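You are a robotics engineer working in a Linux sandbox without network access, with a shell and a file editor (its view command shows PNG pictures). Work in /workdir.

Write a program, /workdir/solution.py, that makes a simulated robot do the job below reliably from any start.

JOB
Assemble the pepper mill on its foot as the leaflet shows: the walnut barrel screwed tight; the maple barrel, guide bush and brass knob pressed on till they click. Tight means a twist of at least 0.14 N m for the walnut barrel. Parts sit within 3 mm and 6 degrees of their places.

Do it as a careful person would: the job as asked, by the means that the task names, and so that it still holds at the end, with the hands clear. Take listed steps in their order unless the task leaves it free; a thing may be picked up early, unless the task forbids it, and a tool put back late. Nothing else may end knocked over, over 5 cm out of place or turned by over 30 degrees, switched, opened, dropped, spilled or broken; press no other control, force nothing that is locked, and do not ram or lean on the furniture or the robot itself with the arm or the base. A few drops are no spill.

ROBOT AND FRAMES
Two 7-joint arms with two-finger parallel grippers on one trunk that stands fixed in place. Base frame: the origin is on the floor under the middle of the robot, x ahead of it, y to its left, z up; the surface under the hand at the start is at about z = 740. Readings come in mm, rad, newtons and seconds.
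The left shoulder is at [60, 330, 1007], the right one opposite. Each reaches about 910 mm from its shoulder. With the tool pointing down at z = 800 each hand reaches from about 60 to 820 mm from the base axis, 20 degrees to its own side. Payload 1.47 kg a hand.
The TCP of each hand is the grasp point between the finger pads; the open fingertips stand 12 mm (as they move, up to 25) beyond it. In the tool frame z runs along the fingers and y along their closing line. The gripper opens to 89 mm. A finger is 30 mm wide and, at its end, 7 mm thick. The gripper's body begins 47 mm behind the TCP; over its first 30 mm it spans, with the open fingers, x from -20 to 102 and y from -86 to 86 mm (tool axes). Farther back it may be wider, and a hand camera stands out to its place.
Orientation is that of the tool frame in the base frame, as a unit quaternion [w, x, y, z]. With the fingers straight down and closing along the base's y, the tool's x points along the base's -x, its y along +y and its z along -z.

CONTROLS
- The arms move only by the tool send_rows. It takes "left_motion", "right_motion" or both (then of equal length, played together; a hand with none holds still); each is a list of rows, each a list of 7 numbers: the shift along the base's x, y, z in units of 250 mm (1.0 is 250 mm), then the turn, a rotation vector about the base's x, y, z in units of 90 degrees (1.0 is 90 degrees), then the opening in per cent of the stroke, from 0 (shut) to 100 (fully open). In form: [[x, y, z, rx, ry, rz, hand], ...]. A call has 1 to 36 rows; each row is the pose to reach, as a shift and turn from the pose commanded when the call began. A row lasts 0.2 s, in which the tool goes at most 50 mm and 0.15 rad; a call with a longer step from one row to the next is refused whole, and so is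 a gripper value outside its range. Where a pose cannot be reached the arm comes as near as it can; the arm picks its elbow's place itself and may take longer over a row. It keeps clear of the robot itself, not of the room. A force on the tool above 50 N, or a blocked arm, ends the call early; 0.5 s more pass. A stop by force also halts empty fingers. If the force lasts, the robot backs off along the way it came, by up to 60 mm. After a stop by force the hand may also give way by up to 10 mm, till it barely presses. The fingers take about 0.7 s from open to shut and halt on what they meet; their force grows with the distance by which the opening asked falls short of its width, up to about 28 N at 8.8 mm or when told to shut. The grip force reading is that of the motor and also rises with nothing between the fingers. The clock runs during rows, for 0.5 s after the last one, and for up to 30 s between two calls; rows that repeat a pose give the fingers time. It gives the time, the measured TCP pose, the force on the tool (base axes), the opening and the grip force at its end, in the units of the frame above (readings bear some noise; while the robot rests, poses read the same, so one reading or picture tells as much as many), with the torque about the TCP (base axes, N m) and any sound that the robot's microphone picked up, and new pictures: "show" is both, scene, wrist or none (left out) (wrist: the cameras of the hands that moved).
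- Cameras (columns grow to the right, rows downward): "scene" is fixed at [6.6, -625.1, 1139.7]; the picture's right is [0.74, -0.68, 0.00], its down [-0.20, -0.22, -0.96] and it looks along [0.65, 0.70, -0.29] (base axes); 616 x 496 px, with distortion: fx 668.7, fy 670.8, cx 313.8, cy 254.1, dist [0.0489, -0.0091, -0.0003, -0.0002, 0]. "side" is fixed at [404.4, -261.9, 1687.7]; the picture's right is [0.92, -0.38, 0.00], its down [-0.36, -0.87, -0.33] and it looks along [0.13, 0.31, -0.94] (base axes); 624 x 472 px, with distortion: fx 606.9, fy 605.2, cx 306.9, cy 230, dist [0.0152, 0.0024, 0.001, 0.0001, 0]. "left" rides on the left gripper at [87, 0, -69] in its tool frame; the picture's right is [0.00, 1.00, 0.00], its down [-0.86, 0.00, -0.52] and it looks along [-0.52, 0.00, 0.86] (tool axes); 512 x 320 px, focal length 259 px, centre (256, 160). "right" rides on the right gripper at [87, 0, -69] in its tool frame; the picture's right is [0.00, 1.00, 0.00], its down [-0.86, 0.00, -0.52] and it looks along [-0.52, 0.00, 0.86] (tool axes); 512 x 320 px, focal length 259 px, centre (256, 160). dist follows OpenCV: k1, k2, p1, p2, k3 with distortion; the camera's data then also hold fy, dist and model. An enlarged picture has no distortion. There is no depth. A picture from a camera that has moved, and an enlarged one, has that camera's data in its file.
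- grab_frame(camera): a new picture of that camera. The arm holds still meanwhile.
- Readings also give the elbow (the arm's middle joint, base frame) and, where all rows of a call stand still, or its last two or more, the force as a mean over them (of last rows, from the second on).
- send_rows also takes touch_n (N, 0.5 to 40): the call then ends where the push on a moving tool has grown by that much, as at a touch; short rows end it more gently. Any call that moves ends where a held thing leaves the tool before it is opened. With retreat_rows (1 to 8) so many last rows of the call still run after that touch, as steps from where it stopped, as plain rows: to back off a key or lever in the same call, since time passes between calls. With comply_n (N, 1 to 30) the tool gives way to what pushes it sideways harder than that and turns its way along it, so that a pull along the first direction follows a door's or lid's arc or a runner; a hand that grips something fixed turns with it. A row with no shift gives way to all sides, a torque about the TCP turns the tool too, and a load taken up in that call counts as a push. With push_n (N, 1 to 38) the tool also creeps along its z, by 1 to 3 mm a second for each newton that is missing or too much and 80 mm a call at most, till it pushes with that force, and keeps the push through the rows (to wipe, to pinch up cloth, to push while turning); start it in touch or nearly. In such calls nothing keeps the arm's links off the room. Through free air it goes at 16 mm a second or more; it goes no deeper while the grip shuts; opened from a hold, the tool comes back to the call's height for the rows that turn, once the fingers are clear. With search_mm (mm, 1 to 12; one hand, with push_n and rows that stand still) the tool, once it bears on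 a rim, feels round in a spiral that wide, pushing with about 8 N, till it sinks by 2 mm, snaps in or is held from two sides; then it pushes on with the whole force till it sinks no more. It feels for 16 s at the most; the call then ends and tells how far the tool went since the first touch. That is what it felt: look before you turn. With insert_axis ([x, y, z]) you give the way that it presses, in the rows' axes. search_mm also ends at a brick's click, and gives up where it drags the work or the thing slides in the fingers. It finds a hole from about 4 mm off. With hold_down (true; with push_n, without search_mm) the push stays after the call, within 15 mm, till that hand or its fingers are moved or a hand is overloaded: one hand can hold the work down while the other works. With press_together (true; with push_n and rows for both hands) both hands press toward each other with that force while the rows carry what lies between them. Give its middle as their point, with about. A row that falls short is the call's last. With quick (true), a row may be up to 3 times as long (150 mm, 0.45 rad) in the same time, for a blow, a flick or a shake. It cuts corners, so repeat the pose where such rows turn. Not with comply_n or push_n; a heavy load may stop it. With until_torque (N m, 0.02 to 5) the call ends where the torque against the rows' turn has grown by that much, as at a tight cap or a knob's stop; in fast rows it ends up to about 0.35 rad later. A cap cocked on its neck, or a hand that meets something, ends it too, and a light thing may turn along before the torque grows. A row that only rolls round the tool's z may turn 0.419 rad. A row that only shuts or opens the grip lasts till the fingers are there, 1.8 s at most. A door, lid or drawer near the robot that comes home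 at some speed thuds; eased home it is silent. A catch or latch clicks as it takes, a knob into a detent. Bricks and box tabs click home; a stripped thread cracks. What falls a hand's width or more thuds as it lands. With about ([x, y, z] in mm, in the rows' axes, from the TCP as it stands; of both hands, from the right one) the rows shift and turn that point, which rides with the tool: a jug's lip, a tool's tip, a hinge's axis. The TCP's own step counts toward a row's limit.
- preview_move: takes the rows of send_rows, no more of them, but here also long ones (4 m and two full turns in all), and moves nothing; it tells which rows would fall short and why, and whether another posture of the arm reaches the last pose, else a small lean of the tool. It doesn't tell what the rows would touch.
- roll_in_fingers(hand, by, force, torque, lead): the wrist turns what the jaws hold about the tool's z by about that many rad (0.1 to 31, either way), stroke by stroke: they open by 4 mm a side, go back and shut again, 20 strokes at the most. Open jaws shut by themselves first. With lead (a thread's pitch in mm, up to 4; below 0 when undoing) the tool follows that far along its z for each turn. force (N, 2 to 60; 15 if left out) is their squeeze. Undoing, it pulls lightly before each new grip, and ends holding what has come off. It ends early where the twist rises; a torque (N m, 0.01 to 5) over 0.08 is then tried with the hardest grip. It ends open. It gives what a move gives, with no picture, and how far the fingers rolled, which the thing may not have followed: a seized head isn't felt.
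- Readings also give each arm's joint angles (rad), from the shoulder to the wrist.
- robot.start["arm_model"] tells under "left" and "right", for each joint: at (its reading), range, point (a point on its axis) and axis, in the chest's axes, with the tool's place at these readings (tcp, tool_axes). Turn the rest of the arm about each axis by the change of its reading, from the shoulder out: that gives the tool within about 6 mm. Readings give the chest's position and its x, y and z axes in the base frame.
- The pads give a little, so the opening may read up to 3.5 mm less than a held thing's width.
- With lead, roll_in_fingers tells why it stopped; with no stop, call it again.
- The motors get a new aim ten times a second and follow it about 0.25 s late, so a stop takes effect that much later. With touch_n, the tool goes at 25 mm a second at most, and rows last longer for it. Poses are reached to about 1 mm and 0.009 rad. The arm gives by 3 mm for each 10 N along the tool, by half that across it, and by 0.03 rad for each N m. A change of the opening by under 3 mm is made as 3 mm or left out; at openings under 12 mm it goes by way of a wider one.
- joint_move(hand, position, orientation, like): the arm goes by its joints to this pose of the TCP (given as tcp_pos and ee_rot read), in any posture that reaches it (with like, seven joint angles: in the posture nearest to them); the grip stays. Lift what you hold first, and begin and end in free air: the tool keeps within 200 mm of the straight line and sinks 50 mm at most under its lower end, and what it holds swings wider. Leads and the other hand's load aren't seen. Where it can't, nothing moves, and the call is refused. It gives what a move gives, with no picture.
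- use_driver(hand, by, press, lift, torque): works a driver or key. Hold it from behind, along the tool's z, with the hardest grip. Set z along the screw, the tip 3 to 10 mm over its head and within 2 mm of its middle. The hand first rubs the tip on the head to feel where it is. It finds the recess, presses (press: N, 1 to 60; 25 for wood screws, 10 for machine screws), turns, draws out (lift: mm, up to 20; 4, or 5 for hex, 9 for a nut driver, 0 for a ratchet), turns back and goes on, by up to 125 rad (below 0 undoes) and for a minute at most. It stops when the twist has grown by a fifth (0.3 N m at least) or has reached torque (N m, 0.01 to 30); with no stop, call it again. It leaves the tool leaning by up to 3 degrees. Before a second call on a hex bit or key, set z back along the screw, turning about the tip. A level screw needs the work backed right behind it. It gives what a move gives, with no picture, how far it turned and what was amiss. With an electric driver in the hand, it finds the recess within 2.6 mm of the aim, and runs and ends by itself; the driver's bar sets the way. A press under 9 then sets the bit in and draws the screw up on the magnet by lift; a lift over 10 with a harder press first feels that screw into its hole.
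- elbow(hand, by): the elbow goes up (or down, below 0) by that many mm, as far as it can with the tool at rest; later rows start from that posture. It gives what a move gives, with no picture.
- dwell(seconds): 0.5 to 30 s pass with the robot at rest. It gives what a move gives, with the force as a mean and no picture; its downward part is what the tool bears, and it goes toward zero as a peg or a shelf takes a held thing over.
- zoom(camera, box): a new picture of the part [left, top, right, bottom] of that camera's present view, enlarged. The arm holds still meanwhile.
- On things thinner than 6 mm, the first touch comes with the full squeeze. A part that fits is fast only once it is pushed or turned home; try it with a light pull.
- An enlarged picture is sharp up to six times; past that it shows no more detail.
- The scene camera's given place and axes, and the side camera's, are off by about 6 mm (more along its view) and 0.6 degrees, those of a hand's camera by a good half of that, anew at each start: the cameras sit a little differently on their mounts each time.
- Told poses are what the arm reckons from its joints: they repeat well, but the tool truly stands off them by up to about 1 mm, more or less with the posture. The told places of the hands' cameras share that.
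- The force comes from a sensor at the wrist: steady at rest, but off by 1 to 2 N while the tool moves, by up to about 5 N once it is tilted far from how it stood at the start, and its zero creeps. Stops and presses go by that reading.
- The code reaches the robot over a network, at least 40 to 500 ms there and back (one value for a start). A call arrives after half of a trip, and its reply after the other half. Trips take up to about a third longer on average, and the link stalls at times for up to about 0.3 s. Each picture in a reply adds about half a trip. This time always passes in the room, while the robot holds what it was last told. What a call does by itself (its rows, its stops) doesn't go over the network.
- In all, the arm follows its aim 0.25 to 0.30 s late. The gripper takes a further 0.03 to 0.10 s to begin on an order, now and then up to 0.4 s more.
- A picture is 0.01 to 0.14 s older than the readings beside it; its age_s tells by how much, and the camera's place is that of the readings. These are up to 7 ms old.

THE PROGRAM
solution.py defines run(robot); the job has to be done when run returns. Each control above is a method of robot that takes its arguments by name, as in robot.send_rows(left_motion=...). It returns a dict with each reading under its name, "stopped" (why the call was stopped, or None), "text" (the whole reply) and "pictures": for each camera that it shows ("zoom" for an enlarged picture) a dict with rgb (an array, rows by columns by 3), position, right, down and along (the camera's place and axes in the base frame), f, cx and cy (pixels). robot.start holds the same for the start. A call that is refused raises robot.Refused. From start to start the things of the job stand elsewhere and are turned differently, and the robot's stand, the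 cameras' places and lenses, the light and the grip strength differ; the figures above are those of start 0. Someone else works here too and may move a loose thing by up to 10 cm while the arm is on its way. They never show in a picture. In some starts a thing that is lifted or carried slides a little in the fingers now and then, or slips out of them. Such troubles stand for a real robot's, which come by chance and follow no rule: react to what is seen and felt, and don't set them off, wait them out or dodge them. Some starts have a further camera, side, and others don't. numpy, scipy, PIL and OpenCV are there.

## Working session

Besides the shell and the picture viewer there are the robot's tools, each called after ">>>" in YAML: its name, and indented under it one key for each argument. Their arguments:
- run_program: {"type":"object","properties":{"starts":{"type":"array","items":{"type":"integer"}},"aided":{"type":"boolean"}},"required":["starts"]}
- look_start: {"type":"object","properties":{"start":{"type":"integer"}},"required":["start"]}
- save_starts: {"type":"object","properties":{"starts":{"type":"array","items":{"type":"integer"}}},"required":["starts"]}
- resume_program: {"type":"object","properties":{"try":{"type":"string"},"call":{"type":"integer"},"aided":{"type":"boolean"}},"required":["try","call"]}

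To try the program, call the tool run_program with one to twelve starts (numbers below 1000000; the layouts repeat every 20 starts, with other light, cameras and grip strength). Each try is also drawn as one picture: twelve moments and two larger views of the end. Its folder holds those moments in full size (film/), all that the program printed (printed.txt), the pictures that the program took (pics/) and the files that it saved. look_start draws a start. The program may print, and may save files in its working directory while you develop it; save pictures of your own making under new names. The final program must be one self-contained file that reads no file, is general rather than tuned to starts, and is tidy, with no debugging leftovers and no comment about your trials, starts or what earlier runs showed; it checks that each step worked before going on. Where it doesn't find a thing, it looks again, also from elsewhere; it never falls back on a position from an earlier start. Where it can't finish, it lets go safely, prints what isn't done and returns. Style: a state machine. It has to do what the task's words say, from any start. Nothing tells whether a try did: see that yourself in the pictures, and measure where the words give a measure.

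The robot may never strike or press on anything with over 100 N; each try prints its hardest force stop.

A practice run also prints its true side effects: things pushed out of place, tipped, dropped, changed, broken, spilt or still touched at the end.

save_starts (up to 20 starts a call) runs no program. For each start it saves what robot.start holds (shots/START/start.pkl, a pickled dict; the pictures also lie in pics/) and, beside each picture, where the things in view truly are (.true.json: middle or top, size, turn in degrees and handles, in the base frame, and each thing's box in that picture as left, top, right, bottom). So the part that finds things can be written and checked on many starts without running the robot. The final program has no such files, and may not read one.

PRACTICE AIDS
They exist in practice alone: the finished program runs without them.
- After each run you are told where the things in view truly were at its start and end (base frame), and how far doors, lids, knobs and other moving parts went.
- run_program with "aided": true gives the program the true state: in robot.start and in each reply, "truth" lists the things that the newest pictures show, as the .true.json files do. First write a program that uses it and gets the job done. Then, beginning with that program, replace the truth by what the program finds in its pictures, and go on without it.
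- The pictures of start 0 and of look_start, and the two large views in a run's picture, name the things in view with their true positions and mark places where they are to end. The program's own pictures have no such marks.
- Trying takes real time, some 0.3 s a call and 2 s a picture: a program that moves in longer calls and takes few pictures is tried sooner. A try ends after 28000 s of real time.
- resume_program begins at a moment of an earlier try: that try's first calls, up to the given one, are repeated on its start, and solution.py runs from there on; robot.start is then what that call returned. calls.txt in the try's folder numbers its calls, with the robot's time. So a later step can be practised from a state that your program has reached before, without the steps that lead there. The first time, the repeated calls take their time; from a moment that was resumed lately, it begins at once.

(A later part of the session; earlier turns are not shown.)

```bash
cd /workdir && cat src/c_vision.py src/d_survey.py
```

```text
# ---------------------------------------------------------------- geometry and edge fitting

def unit(v):
    return v / np.linalg.norm(v, axis=-1, keepdims=True)


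def turn_by(rotvec):
    return Rotation.from_rotvec(rotvec).as_matrix()


def lean(pose):
    """Rotation of a pose (x, y, z, lean about x, lean about y)."""
    return turn_by([pose[3], pose[4], 0.0])


def pose_of(point, axis=UP):
    swing = np.cross(UP, axis)
    swing *= np.arctan2(np.linalg.norm(swing), axis[2]) / max(np.linalg.norm(swing), 1e-9)
    return np.r_[point, swing[:2]]


class Shape:
    """A turned body, given by closed outlines that run up their outer side. Only its span of heights is fitted."""

    def __init__(self, loops, span=(-np.inf, np.inf)):
        loops = [np.array(loop, float) for loop in loops]
        self.a = np.vstack(loops)
        self.b = np.vstack([np.roll(loop, -1, 0) for loop in loops])
        before = np.vstack([np.roll(loop, 1, 0) for loop in loops])
        self.normal = unit((self.b - self.a) @ [[0, -1], [1, 0]])
        self.normal_before = unit((self.a - before) @ [[0, -1], [1, 0]])
        self.crease = (self.normal * self.normal_before).sum(1) < np.cos(np.radians(38))
        self.bottom, self.top = np.clip(span, self.a[:, 1].min(), self.a[:, 1].max())
        self.radius = self.a[(self.a[:, 1] >= self.bottom) & (self.a[:, 1] <= self.top), 0].max()

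    def hull(self, pose):
        """Points on the ends of the cylinder round the span."""
        phi = np.arange(16) * np.pi / 8
        ring = self.radius * np.c_[np.cos(phi), np.sin(phi), 0 * phi]
        return np.vstack([ring + self.bottom * UP, ring + self.top * UP]) @ lean(pose).T + pose[:3]

    def hides(self, points, eye):
        """Which of the points the body hides from the eye (all in its own frame)."""
        way = unit(eye - points)
        nr, nz = self.normal.T
        rest = (self.normal * self.a).sum(1) - nz * points[:, 2:]
        qa = nr ** 2 * (way[:, :2] ** 2).sum(1)[:, None] - (nz * way[:, 2:]) ** 2 + 1e-12
        qb = nr ** 2 * (points[:, :2] * way[:, :2]).sum(1)[:, None] + rest * nz * way[:, 2:]
        qc = nr ** 2 * (points[:, :2] ** 2).sum(1)[:, None] - rest ** 2
        root = np.sqrt(np.maximum(qb ** 2 - qa * qc, 0))
        side = self.b - self.a
        hidden = np.zeros(len(points), bool)
        for t in ((root - qb) / qa, (-root - qb) / qa):
            dr = np.hypot(points[:, :1] + t * way[:, :1], points[:, 1:2] + t * way[:, 1:2]) - self.a[:, 0]
            dz = points[:, 2:] + t * way[:, 2:] - self.a[:, 1]
            along = (dr * side[:, 0] + dz * side[:, 1]) / (side ** 2).sum(1)
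            hidden |= ((t > 0.1) & (abs(dr * nr + dz * nz) < 1e-3) & (along >= 0) & (along <= 1)).any(1)
        return hidden

    def edges(self, eye, step):
        """Points and tangents of the silhouettes and creases that the eye sees."""
        reach, bearing = np.hypot(eye[0], eye[1]), np.arctan2(eye[1], eye[0])
        rows = []
        for a, b, n, m, crease in zip(self.a, self.b, self.normal, self.normal_before, self.crease):
            count = int(2 * np.pi * a[0] / step)
            phi = (np.arange(count) + 0.5) * 2 * np.pi / max(count, 1)
            front = [k[0] * (reach * np.cos(phi) - a[0]) + k[1] * (eye[2] - a[1]) > 0 for k in (n, m)]
            phi = phi[(front[0] != front[1]) | (crease & front[0])]
            rows.append(np.c_[phi, np.tile([*a, *unit(n + m), 0, 0, 1], (len(phi), 1))])
            if abs(n[0]) > 0.01 and max(a[0], b[0]) > 0:
                cos = (n[0] * a[0] - n[1] * (eye[2] - a[1])) / (n[0] * reach)
                count = int(np.linalg.norm(b - a) / step + 0.5)
                if abs(cos) < 1 and count:
                    line = a + (np.arange(count)[:, None] + 0.5) / count * (b - a)
                    for phi in (np.arccos(cos), -np.arccos(cos)):
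                        rows.append(np.c_[np.full(count, phi), line, np.tile([*n, *unit(b - a), 0], (count, 1))])
        rows = np.vstack(rows)
        phi, r, z, nr, nz, tr, tz, tphi = rows[(rows[:, 2] >= self.bottom) & (rows[:, 2] <= self.top)].T
        c, s = np.cos(phi + bearing), np.sin(phi + bearing)
        points = np.c_[r * c, r * s, z]
        tangents = np.c_[tr * c - tphi * s, tr * s + tphi * c, tz]
        seen = ~self.hides(points + 0.04 * np.c_[nr * c, nr * s, nz], eye)
        return points[seen], tangents[seen]


def shape_of(name):
    return Shape([OUTLINES[name]], (0, 45) if name == 'shaft' else (-np.inf, np.inf))


def stack_of(heights, span=(-np.inf, np.inf)):
    return Shape([np.array(OUTLINES[name]) + [0, height] for name, height in heights.items()], span)


class View:
    """A picture, its camera's place, and a test for what stands in the camera's way."""

    def __init__(self, image, eye, axes, focal, centre, blocked=None):
        self.image, self.eye, self.axes, self.focal, self.centre = image, eye, axes, focal, np.array(centre)
        self.blocked = blocked or (lambda points: np.zeros(len(points), bool))
        self.size = np.array(image.shape[1::-1])
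        self.smooth = cv2.GaussianBlur(image, (0, 0), 0.9)
        self.gx, self.gy = (cv2.Sobel(self.smooth, cv2.CV_32F, *d, ksize=1, scale=0.5) for d in ((1, 0), (0, 1)))
        self.faint = max(1.6 * float(np.median(np.linalg.norm(np.dstack([self.gx, self.gy]), axis=2))), 0.008)
        self._half = self._maps = None

    def behind(self, shape, pose):
        """This view, with what the shape at that pose hides left out as well."""
        turn = lean(pose)

        def blocked(points):
            return self.blocked(points) | shape.hides((points - pose[:3]) @ turn, (self.eye - pose[:3]) @ turn)
        return View(self.image, self.eye, self.axes, self.focal, self.centre, blocked)

    def halved(self, times):
        if times == 0:
            return self
        if self._half is None:
            image = cv2.resize(self.image, None, fx=0.5, fy=0.5, interpolation=cv2.INTER_AREA)
            self._half = View(image, self.eye, self.axes, self.focal / 2, (self.centre - 0.5) / 2, self.blocked)
        return self._half.halved(times - 1)

    def project(self, points):
        d = (points - self.eye) @ self.axes.T
        return self.focal * d[..., :2] / d[..., 2:] + self.centre

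    def ray(self, pixels):
        d = (np.asarray(pixels, float) - self.centre) / self.focal
        return d @ self.axes[:2] + self.axes[2]

    def on_level(self, pixels, z):
        ray = self.ray(pixels)
        return self.eye + ray * (z - self.eye[2]) / ray[..., 2:]

    def mm_per_pixel(self, point):
        return max((point - self.eye) @ self.axes[2], 20.0) / self.focal

    def inside(self, pixels, margin=3):
        return ((pixels > margin) & (pixels < self.size - 1 - margin)).all(-1)

    def sample(self, pixels):
        pixels = pixels.astype(np.float32)
        return cv2.remap(self.smooth, pixels[..., 0], pixels[..., 1], cv2.INTER_LINEAR, borderMode=cv2.BORDER_REPLICATE)

    def trace(self, points, tangents):
        """Pixels and normals of edge points, their drawn length, and how they move with the points."""
        pixels = self.project(points)
        depth = (points - self.eye) @ self.axes[2]
        slope = (self.focal * self.axes[:2] - (pixels - self.centre)[:, :, None] * self.axes[2]) / depth[:, None, None]
        drawn = np.einsum('nij,nj->ni', slope, tangents)
        length = np.linalg.norm(drawn, axis=1) + 1e-9
        normals = drawn[:, ::-1] * [1, -1] / length[:, None]
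        return pixels, normals, length * depth / self.focal, np.einsum('ni,nij->nj', normals, slope)

    def nearest_edges(self, pixels, normals, reach):
        """Offset of the likeliest edge along each normal, and its strength from 0 to 1."""
        k = np.arange(-reach - 2, reach + 3.0)
        line = pixels[:, None] + k[:, None] * normals[:, None]
        sideways = (normals[:, ::-1] * [1, -1])[:, None]
        colour = sum(self.sample(line + j * sideways) for j in (-1.5, 0, 1.5)) / 3
        rise = np.linalg.norm(colour[:, 2:] - colour[:, :-2], axis=2) / 2
        left, mid, right = rise[:, :-2], rise[:, 1:-1], rise[:, 2:]
        strength = mid ** 2 / (mid ** 2 + self.faint ** 2) * ((mid >= left) & (mid > right))
        offset = k[2:-2] + 0.5 * (right - left) / np.maximum(2 * mid - left - right, 1e-6)
        best = np.arange(len(pixels)), (strength * mid ** 0.25 * np.exp(-(k[2:-2] / reach) ** 2)).argmax(1)
        return np.clip(offset[best], -reach, reach), strength[best]

    def shift_scores(self, pixels, normals, weights, reach):
        """How well the edge points match, for each whole shift of up to reach pixels."""
        if self._maps is None:
            self._maps = []
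            for angle in np.arange(12) * np.pi / 12:
                c, s = np.cos(angle), np.sin(angle)
                across = np.linalg.norm(c * self.gx + s * self.gy, axis=2)
                rise = np.maximum(across - 1.5 * np.linalg.norm(c * self.gy - s * self.gx, axis=2), 0)
                self._maps.append((rise / (rise + 1.5 * self.faint)).astype(np.float32))
        total = np.zeros((2 * reach + 1, 2 * reach + 1), np.float32)
        bins = np.rint(np.arctan2(normals[:, 1], normals[:, 0]) * 12 / np.pi).astype(int) % 12
        for (u, v), k, weight in zip(np.rint(pixels).astype(int) - reach, bins, weights):
            part = self._maps[k][max(v, 0):max(v + 2 * reach + 1, 0), max(u, 0):max(u + 2 * reach + 1, 0)]
            total[max(-v, 0):max(-v, 0) + part.shape[0], max(-u, 0):max(-u, 0) + part.shape[1]] += weight * part
        return total / max(weights.sum(), 1e-9)


def visible_edges(shape, pose, view, spacing=4.0):
    turn = lean(pose)
    points, tangents = shape.edges((view.eye - pose[:3]) @ turn, spacing * view.mm_per_pixel(pose[:3]))
    points, tangents = points @ turn.T + pose[:3], tangents @ turn.T
    free = ~view.blocked(points)
    return points[free], tangents[free]


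def matched(view, points, tangents, reach):
    """Edge points in the picture with their offsets, robust weights, slopes and the share that matches."""
    pixels, normals, length, slope = view.trace(points, tangents)
    keep = view.inside(pixels)
    if keep.sum() < 6:
        return points[:0], np.zeros(0), np.zeros(0), slope[:0], 0.0
    offset, strength = view.nearest_edges(pixels[keep], normals[keep], reach)
    weight = length[keep] * strength * np.maximum(1 - (offset / (reach + 0.3)) ** 2, 0) ** 2
    share = weight.sum() / length[keep].sum()
    return points[keep], offset, weight * 120 / max(length[keep].sum(), 30), slope[keep], share


def refine(shape, views, pose, mean, sigma, reaches):
    """Pull a pose onto the edges in the views. Gives the pose and the share of matching edges."""
    pose, share = np.array(pose, float), 0.0
    for reach in reaches:
        normal, pull, shares = np.diag(sigma ** -2.0), (mean - pose) / sigma ** 2, []
        for view in views:
            points, offset, weight, slope, share = matched(view, *visible_edges(shape, pose, view), reach)
            jacobian = np.c_[slope, np.cross(points - pose[:3], slope)[:, :2]]
            normal += jacobian.T @ (weight[:, None] * jacobian)
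            pull += jacobian.T @ (weight * offset)
            shares.append(share)
        pose += np.linalg.solve(normal, pull)
        share = min(shares)
    return pose, share


def peaks(scores, count):
    rows, columns = np.nonzero(scores == cv2.dilate(scores, np.ones((5, 5), np.uint8)))
    order = np.argsort(-scores[rows, columns])[:count]
    return np.c_[columns[order], rows[order]]


def locate(shape, view, mean, sigma):
    """Search a view for a shape near a pose. Gives the best pose and its share of matching edges."""
    sigma = np.array(sigma, float)
    middle = mean[:3] + lean(mean)[:, 2] * (shape.top + shape.bottom) / 2
    width = max(2 * shape.radius, 14) / view.mm_per_pixel(middle)
    top = int(np.clip(np.log2(width / 44), 0, 2))
    coarse = view.halved(top)
    pixels, normals, length, _ = coarse.trace(*visible_edges(shape, mean, coarse, 2.0))
    reach = int(min(3 * sigma[:3].max() / coarse.mm_per_pixel(middle), 60)) + 2
    grid = np.stack(np.meshgrid(*[np.arange(-reach, reach + 1)] * 2), -1)
    rays = unit(coarse.ray(coarse.project(middle) + grid))
    depth = (rays * (middle - view.eye) / sigma[:3] ** 2).sum(-1) / (rays ** 2 / sigma[:3] ** 2).sum(-1)
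    shifts = view.eye + rays * depth[..., None] - middle
    scores = coarse.shift_scores(pixels, normals, length, reach) - 0.006 * ((shifts / sigma[:3]) ** 2).sum(-1)
    best, best_share, best_score = np.array(mean, float), 0.0, -np.inf
    for u, v in peaks(scores.astype(np.float32), 4):
        pose = mean + np.r_[shifts[v, u], 0, 0]
        for level in range(top, -1, -1):
            pose, share = refine(shape, [view.halved(level)], pose, mean, sigma, (3, 3, 2, 2) if level == top else (3, 2, 2))
        score = share - 0.006 * (((pose - mean) / sigma) ** 2).sum()
        if score > best_score:
            best, best_share, best_score = pose, share, score
    return best, best_share


# ---------------------------------------------------------------- finding things on the board

def wooden(colours):
    red, green, blue = np.moveaxis(colours, -1, 0)
    return (abs(red - green - 0.16) < 0.1) & (abs(green - blue - 0.29) < 0.13) & (green > 4.6)


def find_board(views, z):
    """Corners of the largest wooden patch that the views show at height z, or None."""
    cell = 3.0
    grid = np.stack(np.meshgrid(np.arange(100, 1000, cell), np.arange(-700, 700, cell), z, indexing='ij'), -1)[:, :, 0]
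    wood = np.zeros(grid.shape[:2], bool)
    for view in views:
        pixels = view.project(grid)
        wood |= view.inside(pixels, 0) & wooden(view.sample(pixels))
    wood = cv2.morphologyEx(wood.astype(np.uint8), cv2.MORPH_OPEN, np.ones((9, 9), np.uint8))
    count, labels, stats, _ = cv2.connectedComponentsWithStats(wood)
    if count < 2 or stats[1:, cv2.CC_STAT_AREA].max() * cell ** 2 < 40000:
        return None
    patch = grid[labels == 1 + stats[1:, cv2.CC_STAT_AREA].argmax()]
    return cv2.boxPoints(cv2.minAreaRect(patch[:, :2].astype(np.float32)))


def depth_inside(corners, point):
    return cv2.pointPolygonTest(corners, (float(point[0]), float(point[1])), True)


def drawn_area(shape, pose, view):
    pixels = view.project(visible_edges(shape, pose, view, 2.0)[0])
    area = np.zeros(view.image.shape[:2], np.uint8)
    if len(pixels) > 2:
        cv2.fillConvexPoly(area, cv2.convexHull(np.rint(pixels).astype(np.int32)), 1)
    return area.astype(bool)


def tint_of(area, view):
    """Mean colour of an area against the wood: brightness, red over green, green over blue."""
    wood = wooden(view.smooth)
    red, green, blue = view.smooth[area].mean(0) - np.median(view.smooth[wood] if wood.any() else view.smooth[0], 0)
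    return np.array([green, red - green, green - blue])


def sightings(shape, tint, view, corners, z, margin):
    """Places within the corners where the shape may stand: (score, position, area in the picture)."""
    coarse, reach = view.halved(int(shape.radius > 20)), 16
    rough = []
    for u in range(reach, coarse.size[0] + reach, 2 * reach):
        for v in range(reach, coarse.size[1] + reach, 2 * reach):
            point = coarse.on_level((u, v), z)
            if depth_inside(corners, point) > -margin - 1.5 * reach * coarse.mm_per_pixel(point):
                pixels, normals, length, _ = coarse.trace(*visible_edges(shape, pose_of(point), coarse, 2.0))
                scores = coarse.shift_scores(pixels, normals, length, reach)
                rough += [(scores[j, i], coarse.on_level((u + i - reach, v + j - reach), z)) for i, j in peaks(scores, 2)]
    tried, found = [], []
    for _, point in sorted(rough, key=lambda item: -item[0]):
        if depth_inside(corners, point) < -margin or any(np.linalg.norm(point - other) < 8 for other in tried):
            continue
        tried.append(point)
        pose, share = locate(shape, view, pose_of(point), [2.5, 2.5, 1.5, 0.003, 0.003])
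        area = drawn_area(shape, pose, view)
        if share > 0.3 and area.any():
            miss = (tint_of(area, view) - tint) / [0.18, 0.05, 0.05] if tint is not None else np.zeros(3)
            found.append((share - 0.025 * (miss ** 2).sum(), pose[:3], area))
        if len(tried) == 8:
            break
    return found


def things_in(view, wanted, corners, z, margin):
    """The best sighting (score, position) of each wanted (shape, tint); no two share a place in the picture."""
    offers = [(name, *sighting) for name, (shape, tint) in wanted.items()
              for sighting in sightings(shape, tint, view, corners, z, margin)]
    found, taken = {}, np.zeros(view.image.shape[:2], bool)
    for name, score, position, area in sorted(offers, key=lambda offer: -offer[1] - 0.04 * np.log(offer[3].sum())):
        if name not in found and score > 0.42 and taken[area].mean() < 0.5:
            found[name] = score, position
            taken |= area
    return found
```

```bash
cd /workdir && cat src/e_hand.py; cat t3.py; cat dv.py
```

```text
# ---------------------------------------------------------------- the hands

CAMERA_PLACE = np.array([86.5, 0.0, -69.5])
CAMERA_AXES = unit(np.array([[0, 1, 0], [-0.857, 0, -0.516], [-0.516, 0, 0.857]]))
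CAMERA_FOCAL, CAMERA_SIZE = 259.0, np.array([512, 320])
STROKE = 88.8
# Edges of a finger that its camera sees, in tool axes from the middle of the pad's end.
FINGER_EDGES = np.array([[(14.87, 2.8, -1.44), (14.87, 6, -1.44)], [(15.87, 6.95, -5), (15.87, 6.95, -16)],
                         [(7.9, 12, -12), (7.9, 13.5, -12)], [(7.92, 13.9, -17), (7.92, 13.9, -30)],
                         [(10, 0.1, -1.44), (-10, 0.1, -1.44)], [(-14.6, 0.1, -6), (-14.6, 0.1, -30)]])
# Boxes (two corners, tool axes) round the gripper's body, the wrist, the plug and the camera.
BODY_BOXES = np.array([[(-25, -52, -140), (25, 52, -47)], [(-45, -45, -260), (45, 45, -125)],
                       [(-56, -18, -119), (-25, 18, -77)], [(25, -14, -100), (98, 14, -62)],
                       [(98, -14, -100), (112, 14, -80)]], float)


class Stuck(Exception):
    """The job cannot go on."""


class Slipped(Exception):
    """The part has left the fingers."""


def attitude(azimuth, tilt=TILT):
    """The tool pointing down and leaning toward the azimuth (degrees), its camera underneath."""
    return Rotation.from_euler('yz', [-tilt, azimuth], degrees=True).as_matrix() @ np.diag([-1.0, 1, -1])


def heading(rot):
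    """Level unit vectors ahead of the tool and to its left."""
    left = unit(rot[:, 1] * [1, 1, 0])
    return np.cross(left, UP), left


def finger_end(opening):
    return np.sqrt(55 ** 2 - (opening / 2 - 8.9) ** 2) - 30


def grip_place(spot, rot, width, grip, back):
    """The TCP that puts the fingers' lowest corner so far over a spot and so far short of it."""
    return spot + grip * UP - back * heading(rot)[0] - rot @ [15, 0, finger_end(width)]


def finger_boxes(opening):
    y, z = opening / 2, finger_end(opening)
    boxes = np.array([[(-16, y, z - 45), (16, y + 7, z)], [(-8, y + 7, z - 60), (8, y + 14, z - 12)],
                      [(-20, y + 3, -75), (20, 56 + 0.34 * opening, z - 42)]])
    return np.vstack([boxes, np.sort(boxes * [1, -1, 1], 1)])


def hand_points(opening):
    """Points all over the hand, in tool axes."""
    points = []
    for low, high in np.vstack([finger_boxes(opening), BODY_BOXES]):
        grid = np.stack(np.meshgrid(*[np.linspace(a, b, int((b - a) / 7) + 2) for a, b in zip(low, high)]), -1)
        points.append(grid[((grid == low) | (grid == high)).any(-1)])
    return np.vstack(points)


class Fingers:
    """The fingers as a shape to fit, in tool axes."""
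    radius, bottom, top = 40, 10, 10

    def __init__(self, opening):
        ends = FINGER_EDGES + [0, opening / 2, finger_end(opening)]
        ends = np.vstack([ends, ends * [1, -1, 1]])
        self.points = np.linspace(ends[:, 0], ends[:, 1], 10).reshape(-1, 3)
        self.tangents = np.tile(unit(ends[:, 1] - ends[:, 0]), (10, 1))

    def edges(self, eye, step):
        return self.points, self.tangents


class Hand:
    """One arm with its gripper and camera. pos and rot are measured, aim and aim_rot commanded."""

    def __init__(self, robot, side):
        self.robot, self.side, self.sign = robot, side, 1 if side == 'left' else -1
        self.eye, self.axes = CAMERA_PLACE, CAMERA_AXES
        self.bias = np.zeros(3)
        self.load = None
        self.clicks = 0
        self.read(robot.start)
        self.aim, self.aim_rot, self.asked = self.pos, self.rot, self.opening
        self.rest_joints = None

    def read(self, reply):
        self.pos = np.array(reply[self.side + '_tcp_pos']) + self.bias
        self.rot = Rotation.from_quat(np.roll(reply[self.side + '_ee_rot'], -1)).as_matrix()
        self.opening = reply[self.side + '_opening']
        self.joints = reply[self.side + '_joint angles']
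        self.force = np.array(reply[self.side + '_wrist_force'])
        self.torque = np.array(reply[self.side + '_ft_torque'])
        heard = ' '.join(line for line in (reply.get('text') or '').splitlines() if line.startswith('heard'))
        self.clicks += 'snap' in heard or 'click' in heard

    def plane(self, point):
        """Azimuth from the shoulder to a point."""
        return np.degrees(np.arctan2(point[1] - 330 * self.sign, point[0] - 60))

    def send(self, shifts, turns=None, pressing=False, **options):
        """Play rows of shifts and turns. Tells whether the call was stopped."""
        turns = np.zeros_like(shifts) if turns is None else turns
        rows = np.c_[shifts / 250, turns / (np.pi / 2), np.full(len(shifts), min(100 * self.asked / STROKE, 100))]
        reply = self.robot.send_rows(**{self.side + '_motion': rows.tolist()}, **options)
        self.read(reply)
        about = np.array(options.get('about', [0, 0, 0]))
        self.aim = self.aim + shifts[-1] + about - turn_by(turns[-1]) @ about
        self.aim_rot = turn_by(turns[-1]) @ self.aim_rot
        if reply['stopped'] or not pressing:
            gain = 1 if reply['stopped'] or np.linalg.norm(self.pos - self.aim) > 3 else 0.25
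            self.aim = self.aim + gain * (self.pos - self.aim)
            self.aim_rot = turn_by(gain * Rotation.from_matrix(self.rot @ self.aim_rot.T).as_rotvec()) @ self.aim_rot
        if self.load and self.opening < PARTS[self.load[0]].width - 4.5:
            self.load = None
            raise Slipped
        return bool(reply['stopped'])

    def move(self, pos, rot=None, **options):
        """Go straight to a pose, easing in and out. Tells whether the hand got there."""
        for _ in range(3):
            shift = pos - self.aim
            turn = Rotation.from_matrix((self.aim_rot if rot is None else rot) @ self.aim_rot.T).as_rotvec()
            count = int(max(np.linalg.norm(shift) / (20 if self.load else 28), np.linalg.norm(turn) / 0.085)) + 2
            share = (1 - np.cos(np.pi * np.arange(1, min(count, 36) + 1) / min(count, 36)))[:, None] / 2
            share *= min(1, 36 / count)
            if self.send(share * shift, share * turn, **options):
                return False
            if np.linalg.norm(pos - self.pos) < 2.5:
                return True
        return False

    def grip(self, opening):
        self.asked = min(opening, STROKE)
        self.send(np.zeros((3, 3)))

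    def swing(self, pos, rot, like):
        """Go by the joints to another posture of the arm."""
        self.read(self.robot.joint_move(hand=self.side, position=pos.tolist(), like=list(like),
                                        orientation=np.roll(Rotation.from_matrix(rot).as_quat(), 1).tolist()))
        self.aim, self.aim_rot = self.pos, self.rot

    def hold(self, name, pose):
        """Note where a part with that pose sits in the tool."""
        self.load = name, (pose[:3] - self.pos) @ self.rot, lean(pose)[:, 2] @ self.rot

    def load_pose(self):
        return pose_of(self.pos + self.rot @ self.load[1], self.rot @ self.load[2])

    def carrying(self, spot, rot):
        """The tool's pose, near rot, that has the load upright with its underside at the spot."""
        rot = lean(pose_of(spot, rot @ self.load[2])).T @ rot
        return spot - rot @ self.load[1], rot

    def points(self, opening):
        """Points of the hand and its load, in tool axes."""
        if not self.load:
            return hand_points(opening)
        shape = shape_of(self.load[0])
        ends = (shape.hull(self.load_pose()) - self.pos) @ self.rot
        stub = self.load[1] - (7 if self.load[0] == 'shaft' else 0) * self.load[2]
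        return np.vstack([hand_points(opening), ends, stub])

    def picture(self, box):
        """An enlarged picture, as a view in tool axes. Its camera's place tells the hand's pose best."""
        reply = self.robot.zoom(camera=self.side, box=[int(round(edge)) for edge in box])
        self.read(reply)
        picture = reply['pictures']['zoom']
        self.rot = Rotation.from_matrix(np.array([picture[key] for key in ('right', 'down', 'along')]).T
                                        @ CAMERA_AXES).as_matrix()
        pos = picture['position'] - self.rot @ CAMERA_PLACE
        change = 0.5 * (pos - self.pos)
        self.pos, self.bias, self.aim = pos, self.bias + change, self.aim + 0.5 * change
        image = np.log(picture['rgb'].astype(np.float32) + 40)
        return View(image, self.eye, self.axes, picture['f'], (picture['cx'] - 0.5, picture['cy'] - 0.5))

    def look(self, points=None, margin=0):
        """A view in the base frame, enlarged on the points and a margin round them."""
        middle, half = CAMERA_SIZE / 2, CAMERA_SIZE / 2
        if points is not None:
            seen = ((points - self.pos) @ self.rot - self.eye) @ self.axes.T
            pixels = np.vstack([CAMERA_FOCAL * (seen[:, :2] + side) / np.maximum(seen[:, 2:], 20) for side in (-margin, margin)])
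            low, high = (np.clip(edge + middle, 0, CAMERA_SIZE) for edge in (pixels.min(0), pixels.max(0)))
            half = half * np.clip(((high - low) / CAMERA_SIZE).max(), 1 / 6, 1)
            middle = np.clip((low + high) / 2, half, CAMERA_SIZE - half)
        view = self.picture(np.r_[middle - half, middle + half])
        pos, rot, boxes = self.pos, self.rot, finger_boxes(self.opening) + [[-0.7], [0.7]]

        def blocked(places):
            way = ((places - pos) @ rot - self.eye)[:, None, None]
            crossings = (boxes - self.eye) / np.where(way == 0, 1e-9, way)
            enter, leave = crossings.min(2).max(2), crossings.max(2).min(2)
            return ((enter < leave) & (enter < 1) & (leave > 0)).any(1)
        return View(view.image, pos + rot @ self.eye, self.axes @ rot.T, view.focal, view.centre, blocked)

    def calibrate_place(self):
        """Find where the camera sits from how it sees the fingers. Tells whether it saw them."""
        view = self.picture([106, 132, 406, 320])
        fits = [locate(Fingers(self.opening), view, np.r_[depth * self.axes[2], 0, 0], [4, 4, 4, 1e-5, 1e-5])
                for depth in (-6, 0, 6)]
        pose, share = max(fits, key=lambda fit: fit[1])
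        if share > 0.55:
            self.eye = self.eye - pose[:3]
        return share > 0.55

    def calibrate_turn(self, sights):
        """Find how the camera is turned from (eye, found place) pairs of one thing, seen in one attitude."""
        rows, sides = [np.c_[np.zeros((3, 3)), np.eye(3) / 0.008]], [np.zeros(3)]
        for eye, place in sights:
            way = unit(place - eye)
            weight = (np.eye(3) - 0.75 * np.outer(way, way)) / 0.15
            rows.append(weight @ np.c_[np.eye(3), np.cross(np.eye(3), place - eye)])
            sides.append(weight @ place)
        answer = np.linalg.lstsq(np.vstack(rows), np.hstack(sides), rcond=None)[0]
        turn, tips = turn_by(-answer[3:] @ self.rot).T, np.array([0, 0, 15.0])
        self.eye, self.axes = tips + turn.T @ (self.eye - tips), self.axes @ turn
from dv import *
# sign check of calibrate_turn
class Rb: start={'left_tcp_pos':[0,0,0],'left_ee_rot':[0.3,-.1,.95,.03],'left_opening':50,'left_joint angles':[],'left_wrist_force':[0,0,0],'left_ft_torque':[0,0,0]}
h=Hand(Rb,'left'); e=np.array([.004,-.006,.005]); true=CAMERA_AXES@turn_by(e).T; P=np.array([200,30,-200.]); s=[]
for t in([0,0,0],[-80,0,100],[-30,80,30],[-30,-80,30]):
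    eye=t+h.rot@h.eye; c=true@h.rot.T@(P-eye); s.append((eye,eye+c@(h.axes@h.rot.T)))
h.calibrate_turn(s); np.set_printoptions(precision=4); print(Rotation.from_matrix(h.axes.T@CAMERA_AXES).as_rotvec(),e)
BA=pickle.load(open('tmp/ba.pkl','rb'))
for r in('012_start2','012_start5'):
    for p in load(r):
        if p['tag']=='surveyz':
            v=mkview(p,BA[(r,p['cam'])]); B=tbase(p,'board'); c=(B[:2]+np.array([[-140,-245],[140,-245],[140,245],[-140,245]])).astype(np.float32); t=time.time()
            f=things_in(v,{n:(shape_of(n),PARTS[n].tint) for n in PARTS},c,754.,5)
            print(r,p['cam'],round(time.time()-t,1),{n:(round(float(s),2),round(float(np.linalg.norm(q[:2]-tbase(p,n)[:2])),1)) for n,(s,q) in f.items()})
import sys,pickle,numpy as np,cv2,glob,json,time
from dev import load,sheet,pose as tpose
for f in sorted(glob.glob('src/*.py')): exec(compile(open(f).read(),f,'exec'))
np.set_printoptions(precision=2, suppress=True, linewidth=200)
def mkview(p,d=np.zeros(6),blocked=None):
    A=np.array([p['right'],p['down'],p['along']]); u,_,vt=np.linalg.svd(A); A=u@vt
    v=View(np.log(p['rgb'].astype(np.float32)+40),p['position']+d[:3]@A,turn_by(d[3:]).T@A,p['f'],(p['cx']-.5,p['cy']-.5),blocked); v.rgb=p['rgb']; return v
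def tbase(p,n):
    t=[t for k,t in p['truth'].items() if n in k and not(n=='coil' and 'seat' in k)][0]
    return np.array(t['centre'][:2]+[t['foot_top_z'][0]],float)
def draw(v,pts,s=1,col=(0,255,0),im=None,gam=.7):
    if im is None:
        rgb=np.clip(np.exp(v.image)-40,0,255)
        im=cv2.resize((255*(rgb/255.)**gam).astype(np.uint8),None,fx=s,fy=s,interpolation=cv2.INTER_CUBIC)
    for u,w in (v.project(pts)+.5)*s-.5:
        if 0<=u<im.shape[1] and 0<=w<im.shape[0]: cv2.circle(im,(int(u*16),int(w*16)),int(16*.8),col,-1,cv2.LINE_AA,4)
    return im
```

```bash
cd /workdir && cat lib0.py e3lib.py e10.py dev.py kin0.py; ls runs runs/012_start2 | head -60
```

```text
import numpy as np, pickle
from scipy.spatial.transform import Rotation as Rot
from PIL import Image
np.set_printoptions(precision=2, suppress=True, linewidth=200)
R0=np.diag([-1.,1,-1])
def att(az,tilt):
    return Rot.from_euler('z',az,degrees=True).as_matrix()@Rot.from_euler('y',-tilt,degrees=True).as_matrix()@R0
class B:
    def __init__(s,robot):
        s.r=robot; s.st=dict(robot.start); s.truth={}; s.grip={h:(100. if robot.start[h+'_opening']>85 else 0.) for h in('left','right')}; s.upd(robot.start); s.log=[]
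    def upd(s,r):
        for k,v in r.items():
            if v is not None or k=='stopped': s.st[k]=v
        t=r.get('truth')
        if t:
            if isinstance(t,dict): t=t.get('things',t)
            for x in t: s.truth[x['name']]=x
        return r
    def pos(s,h): return np.array(s.st[h+'_tcp_pos'],float)
    def R(s,h):
        w,x,y,z=s.st[h+'_ee_rot']; return Rot.from_quat([x,y,z,w]).as_matrix()
    def rep(s,h,tag=''):
        st=s.st; print(tag,h,'t',st['time'],s.pos(h),'F',st[h+'_wrist_force'],'T',st[h+'_ft_torque'],'op',st[h+'_opening'],'gf',st[h+'_grip_force'],'stop',(st['stopped'] or '')[:80], [l[:110] for l in st['text'].split('\n') if not l.startswith(('left_','right_','time','chest','stopped')) and 'joints allow' not in l])
    def move(s,h,p=None,R=None,g=None,step=35,astep=0.12,hold=0,show='none',**kw):
        p0,Ra=s.pos(h),s.R(h)
        d=np.zeros(3) if p is None else np.array(p,float)-p0
        rv=np.zeros(3) if R is None else Rot.from_matrix(R@Ra.T).as_rotvec()
        if g is not None: s.grip[h]=float(g)
        n=int(max(1,np.ceil(np.linalg.norm(d)/step),np.ceil(np.linalg.norm(rv)/astep)))
        n=min(n,36-hold)
        rows=[list(d*(i/n)/250)+list(rv*(i/n)/(np.pi/2))+[s.grip[h]] for i in range(1,n+1)]
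        rows+= [rows[-1]]*hold
        rows=[[float(v) for v in r] for r in rows]
        if show!='none': kw['show']=show
        return s.upd(s.r.send_rows(**{h+'_motion':rows},**kw))
    def goto(s,h,p,R=None,**kw):
        s.move(h,p,R,**kw)
        for i in range(2):
            if np.linalg.norm(s.pos(h)-p)<0.3: break
            s.move(h,p,R)
    def grab(s,cam,tag=''):
        r=s.upd(s.r.grab_frame(camera=cam)); p=r['pictures'][cam]; s.keep(p,cam,tag); return p
    def keep(s,p,cam,tag):
        q=dict(p); q.update(tag=tag,cam=cam,state={k:v for k,v in s.st.items() if k.startswith(('left_','right_'))},truth=dict(s.truth)); s.log.append(q)
    def zoom(s,cam,box,tag=''):
        r=s.upd(s.r.zoom(camera=cam,box=[int(v) for v in box])); p=r['pictures']['zoom']; s.keep(p,cam,tag); return p
    def camera(s,cam):
        if cam in('left','right'):
            R=s.R(cam); a=np.radians(31.25)
            return dict(position=s.pos(cam)+R@[87,0,-69.5],right=R@[0,1,0],down=R@[-np.cos(a),0,-np.sin(a)],along=R@[-np.sin(a),0,np.cos(a)],f=258.9,cx=256,cy=160,size=(512,320))
        if not hasattr(s,'fixed'): s.fixed={}
        if cam not in s.fixed:
            s.fixed[cam]=s.r.start['pictures'][cam] if cam in s.r.start.get('pictures',{}) else s.grab(cam)
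        p=dict(s.fixed[cam]); p['size']=p['rgb'].shape[1::-1]; return p
    def look(s,cam,P,half,tag=''):
        c=s.camera(cam); d=np.array(P)-c['position']; z=d@c['along']
        u=c['cx']+c['f']*(d@c['right'])/z; v=c['cy']+c['f']*(d@c['down'])/z
        W,H=c['size']; hh=min(max(c['f']*half/z,H/12),H/2); hw=hh*W/H
        u=np.clip(u,hw,W-hw); v=np.clip(v,hh,H-hh)
        return s.zoom(cam,[u-hw,v-hh,u+hw,v+hh],tag)
    def save(s,name='log.pkl'): pickle.dump(s.log,open(name,'wb'))
    def T(s,n):
        return np.array([t for k,t in s.truth.items() if n in k][0]['centre'],float)
def tipz(w): return 55*np.cos(np.arcsin((w/2-8.9)/55))-30
def pct(w): return float(np.clip(w/0.888,0,100))
def tr(b,*names):
    b.grab('scene')
    for n in names:
        t=[t for k,t in b.truth.items() if n in k][0]; print('   TRUTH',t['name'],t['centre'],'yaw',t['yaw'],'tilt',t['tilt'],t.get('foot_top_z'), {k:v for k,v in t.items() if k not in('name','centre','yaw','tilt','foot_top_z','size')})
def joints(b,h): print('   q',b.st[h+'_joint angles'],'elbow',b.st[h+'_elbow'])
TILT=35
UP=np.array([0,0,1.])
def azim(h,P,off=45):
    s=1 if h=='left' else -1
    return np.degrees(np.arctan2(P[1]-330*s,P[0]-60))+s*off
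def base(b,n):
    t=[t for k,t in b.truth.items() if n in k][0]
    return np.array(t['centre'][:2]+[t['foot_top_z'][0]],float)
def pick(b,h,n,w,hc,fwd,lift=950,tilt=TILT):
    b.grab('scene')
    for k in range(3):
        P=base(b,n); az=azim(h,P); R=att(az,tilt); f=np.array([np.cos(np.radians(az)),np.sin(np.radians(az)),0])
        T=P+hc*UP-fwd*f-R@[15,0,tipz(w)]
        if k==0:
            b.move(h,np.r_[b.pos(h)[:2],max(b.pos(h)[2],960)])
            b.move(h,np.r_[(T-40*f)[:2],960],R,g=pct(w+20))
        b.goto(h,T+60*UP-40*f,R); b.grab(h,n+' pre')
        if np.linalg.norm(base(b,n)-P)<2: break
    b.look(h,P+10*UP,35,n+' pre')
    b.goto(h,T+6*UP,R,step=15); b.goto(h,T,R,step=3); b.rep(h,n+' at')
    b.move(h,g=0,hold=2); b.rep(h,n+' shut')
    loc=b.R(h).T@(P-b.pos(h)); print('   loc',loc)
    b.move(h,b.pos(h)+30*UP,step=8); b.look(h,b.pos(h)+R@loc+5*UP,35,n+' held'); tr(b,n)
    b.move(h,np.r_[b.pos(h)[:2],lift+(b.pos(h)[2]-30-P[2])])
    return loc
def over(b,h,loc,P,tilt=TILT,**kw):
    R=att(azim(h,P),tilt); b.goto(h,P-R@loc,R,**kw); return R
def down(b,h,dz,n=3,step=5,tag=''):
    b.move(h,b.pos(h)-dz*UP,touch_n=n,step=step); b.rep(h,tag+' down')
def release(b,h,w):
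    b.move(h,g=pct(w+12),hold=2); b.rep(h,'open')
    f=b.R(h)[:,2].copy(); f[2]=0; f/=np.linalg.norm(f)
    b.move(h,b.pos(h)-45*f+25*UP,step=15)
    b.move(h,np.r_[b.pos(h)[:2],960])
def park(b,h):
    s=1 if h=='left' else -1
    b.move(h,[400,260*s,1000],att(25*s,TILT))
def thread(b,h,n,w,hc,fwd,zfin,touch=3):
    loc=pick(b,h,n,w,hc,fwd)
    tr(b,'foot','shaft',n)
    F=base(b,'foot'); top=[t for k,t in b.truth.items() if 'shaft' in k][0]['foot_top_z'][1]
    R=over(b,h,loc,np.r_[F[:2],950])
    over(b,h,loc,np.r_[F[:2],top+4]); b.look(h,np.r_[F[:2],top+4],35,n+' over'); b.look('scene',np.r_[F[:2],top],40,n); tr(b,n,'shaft')
    down(b,h,top+4-zfin,touch,tag=n); print('   bottom at',b.pos(h)+R@loc); b.look('scene',np.r_[F[:2],zfin],70,n); tr(b,n,'shaft','foot')
    return loc
def turn(b,h,loc,deg,dz=0,n=10,**kw):
    rows=[[0,0,dz*i/n/250,0,0,deg*i/n/90,b.grip[h]] for i in range(1,n+1)]
    return b.upd(b.r.send_rows(**{h+'_motion':rows},about=[float(v) for v in b.R(h)@loc],**kw))
def trs(b,*names):
    b.grab('scene'); print('   T:',' | '.join('%s %s y%d t%d %s'%(n,t['centre'][:2],t['yaw'],t['tilt'],t['foot_top_z']) for n in names for k,t in b.truth.items() if n in k))
def quat(R):
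    x,y,z,w=Rot.from_matrix(R).as_quat(); return [float(w),float(x),float(y),float(z)]
ST=pickle.load(open('/workdir/shots/1/start.pkl','rb')) if False else None
def jmove(b,h,P,R,seed):
    r=b.upd(b.r.joint_move(hand=h,position=[float(v) for v in P],orientation=quat(R),like=seed)); b.rep(h,'jm'); joints(b,h)
def grippose(P,az,tilt,w,hc,fwd):
    R=att(az,tilt); f=np.array([np.cos(np.radians(az)),np.sin(np.radians(az)),0])
    return P+hc*UP-fwd*f-R@[15,0,tipz(w)],R,f
def run(robot):
    b=B(robot); h='left'; b.grab('scene'); C=base(b,'board')
    R=att(15,37); b.goto(h,[C[0]-60,C[1],900],R,g=30); b.move(h,b.pos(h)-10*UP)
    def cam(): return b.grab(h)['position'].copy()
    last=cam(); cum=np.zeros(3)
    def sh(d,n=1,**kw):
        nonlocal last,cum
        d=np.array(d,float); rows=[[*(d*(i+1)/n/250),0,0,0,30] for i in range(n)]
        r=b.upd(robot.send_rows(left_motion=[[float(v) for v in x] for x in rows],**kw)); c=cam(); cum+=c-last-d; print(d,n,kw,'got',c-last,'cum err',cum,'t',r['time']); last=c; return r
    for d in([0,.4,0],[0,.4,0],[0,.4,0],[0,.4,0],[.7,0,0],[.7,0,0],[0,0,1.2],[0,0,-1.2],[2,0,0],[0,-2,0],[.3,.3,-3],[-.3,-.3,3],[.5,-.5,-6],[0,30,0],[0,-30,0]): sh(d)
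    sh([0,0,-10],10); sh([0,0,-10],4); sh([0,0,-10],2,touch_n=4); sh([0,0,-45],1,touch_n=4); sh([0,0,-40],1,touch_n=4)
    print(b.pos(h))
    r=sh([0,0,-12],12,touch_n=4); print(r['stopped']); print(r['text']); 
    sh([0,0,0],2); sh([0,0,5]); r=sh([0,0,-10],10,touch_n=4); print(r['stopped'],r['left_wrist_force']);
    r=sh([3,0,-10],10,touch_n=22); print(r['stopped'],r['left_wrist_force']); r=sh([4,0,-14],14,touch_n=38); print(r['stopped'],r['left_wrist_force']); sh([0,0,20],2)
import numpy as np, pickle, cv2
from scipy.spatial.transform import Rotation as Rot
np.set_printoptions(precision=2, suppress=True, linewidth=200)
def load(run): return pickle.load(open(f'runs/{run}/log.pkl','rb'))
def proj(c,P):
    d=np.asarray(P,float)-c['position']; z=d@c['along']
    return np.stack([c['cx']+c['f']*(d@c['right'])/z, c['cy']+c['f']*(d@c['down'])/z],-1)
def pose(p,h):
    w,x,y,z=p['state'][h+'_ee_rot']; return np.array(p['state'][h+'_tcp_pos']),Rot.from_quat([x,y,z,w]).as_matrix()
def rect(p,O,U,V,ur,vr,s=4,grid=10):
    us=np.arange(ur[0],ur[1],1/s); vs=np.arange(vr[1],vr[0],-1/s)
    P=O+us[None,:,None]*U+vs[:,None,None]*V
    uv=proj(p,P).astype(np.float32)
    im=cv2.remap(p['rgb'],uv[...,0],uv[...,1],cv2.INTER_LINEAR)
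    im=(255*(im/255.)**0.7).astype(np.uint8)
    if grid:
        for u in range(int(np.ceil(ur[0]/grid))*grid,int(ur[1]),grid):
            x=int((u-ur[0])*s); im[::3,x]=(255,0,0) if u==0 else (255,255,0); cv2.putText(im,str(u),(x,10),0,0.33,(0,255,255),1)
        for v in range(int(np.ceil(vr[0]/grid))*grid,int(vr[1]),grid):
            y=min(int((vr[1]-v)*s),im.shape[0]-1); im[y,::3]=(255,0,0) if v==0 else (255,255,0); cv2.putText(im,str(v),(0,y),0,0.33,(0,255,255),1)
    return im
def sheet(ims,out,cols=3):
    w=max(i.shape[1] for i in ims); h=max(i.shape[0] for i in ims); rows=-(-len(ims)//cols)
    M=np.zeros((h*rows,w*cols,3),np.uint8)
    for k,i in enumerate(ims): M[(k//cols)*h:(k//cols)*h+i.shape[0],(k%cols)*w:(k%cols)*w+i.shape[1]]=i
    cv2.imwrite(out,M[...,::-1])
class Kin:
    def __init__(s,start,h):
        m=start['arm_model'][h]; s.h=h
        s.q0=np.array(m['at']); s.lim=np.array(m['range']); C=np.array(start['chest axes']).T; o=np.array(start['chest position'])
        s.pt=np.array(m['point'])@C.T+o; s.ax=np.array(m['axis'])@C.T; s.ax/=np.linalg.norm(s.ax,axis=1)[:,None]
        s.tcp=C@m['tcp']+o; s.Rt=C@np.array(m['tool_axes']).T
    def fk(s,q):
        R=np.eye(3); t=np.zeros(3); P=[];A=[]
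        Rs=Rot.from_rotvec(s.ax*(q-s.q0)[:,None]).as_matrix()
        for i in range(7):
            P.append(R@s.pt[i]+t); A.append(R@s.ax[i])
            t=t+R@(s.pt[i]-Rs[i]@s.pt[i]); R=R@Rs[i]
        return R@s.tcp+t,R@s.Rt,np.array(P),np.array(A)
    def ik(s,p,R,q,it=60,up=0.0):
        q=np.array(q,float)
        for k in range(it):
            t,Rq,P,A=s.fk(q)
            e=np.r_[(p-t)/300,Rot.from_matrix(R@Rq.T).as_rotvec()]
            J=np.vstack([np.cross(A,t-P).T/300,A.T])
            Ji=J.T@np.linalg.inv(J@J.T+1e-3*np.eye(6))
            dq=Ji@e
            if up and k<it-15:
                g=np.r_[np.cross(A[:3],P[3]-P[:3])[:,2]/300,np.zeros(4)]
                dq+=up*(g-Ji@(J@g))
            dq*=min(1,0.3/max(np.abs(dq).max(),1e-9)); q+=dq
            if np.linalg.norm(e)<1e-4 and not up: break
        return q,np.linalg.norm(e)
runs:
002_start0
003_start3
004_start1
005_start1
006_start1
007_start1
008_start1
009_start1
010_start1
011_start1
012_start2
012_start5
013_start1

runs/012_start2:
calls.txt
film
film.png
log.pkl
pics
printed.txt
solution.py
```

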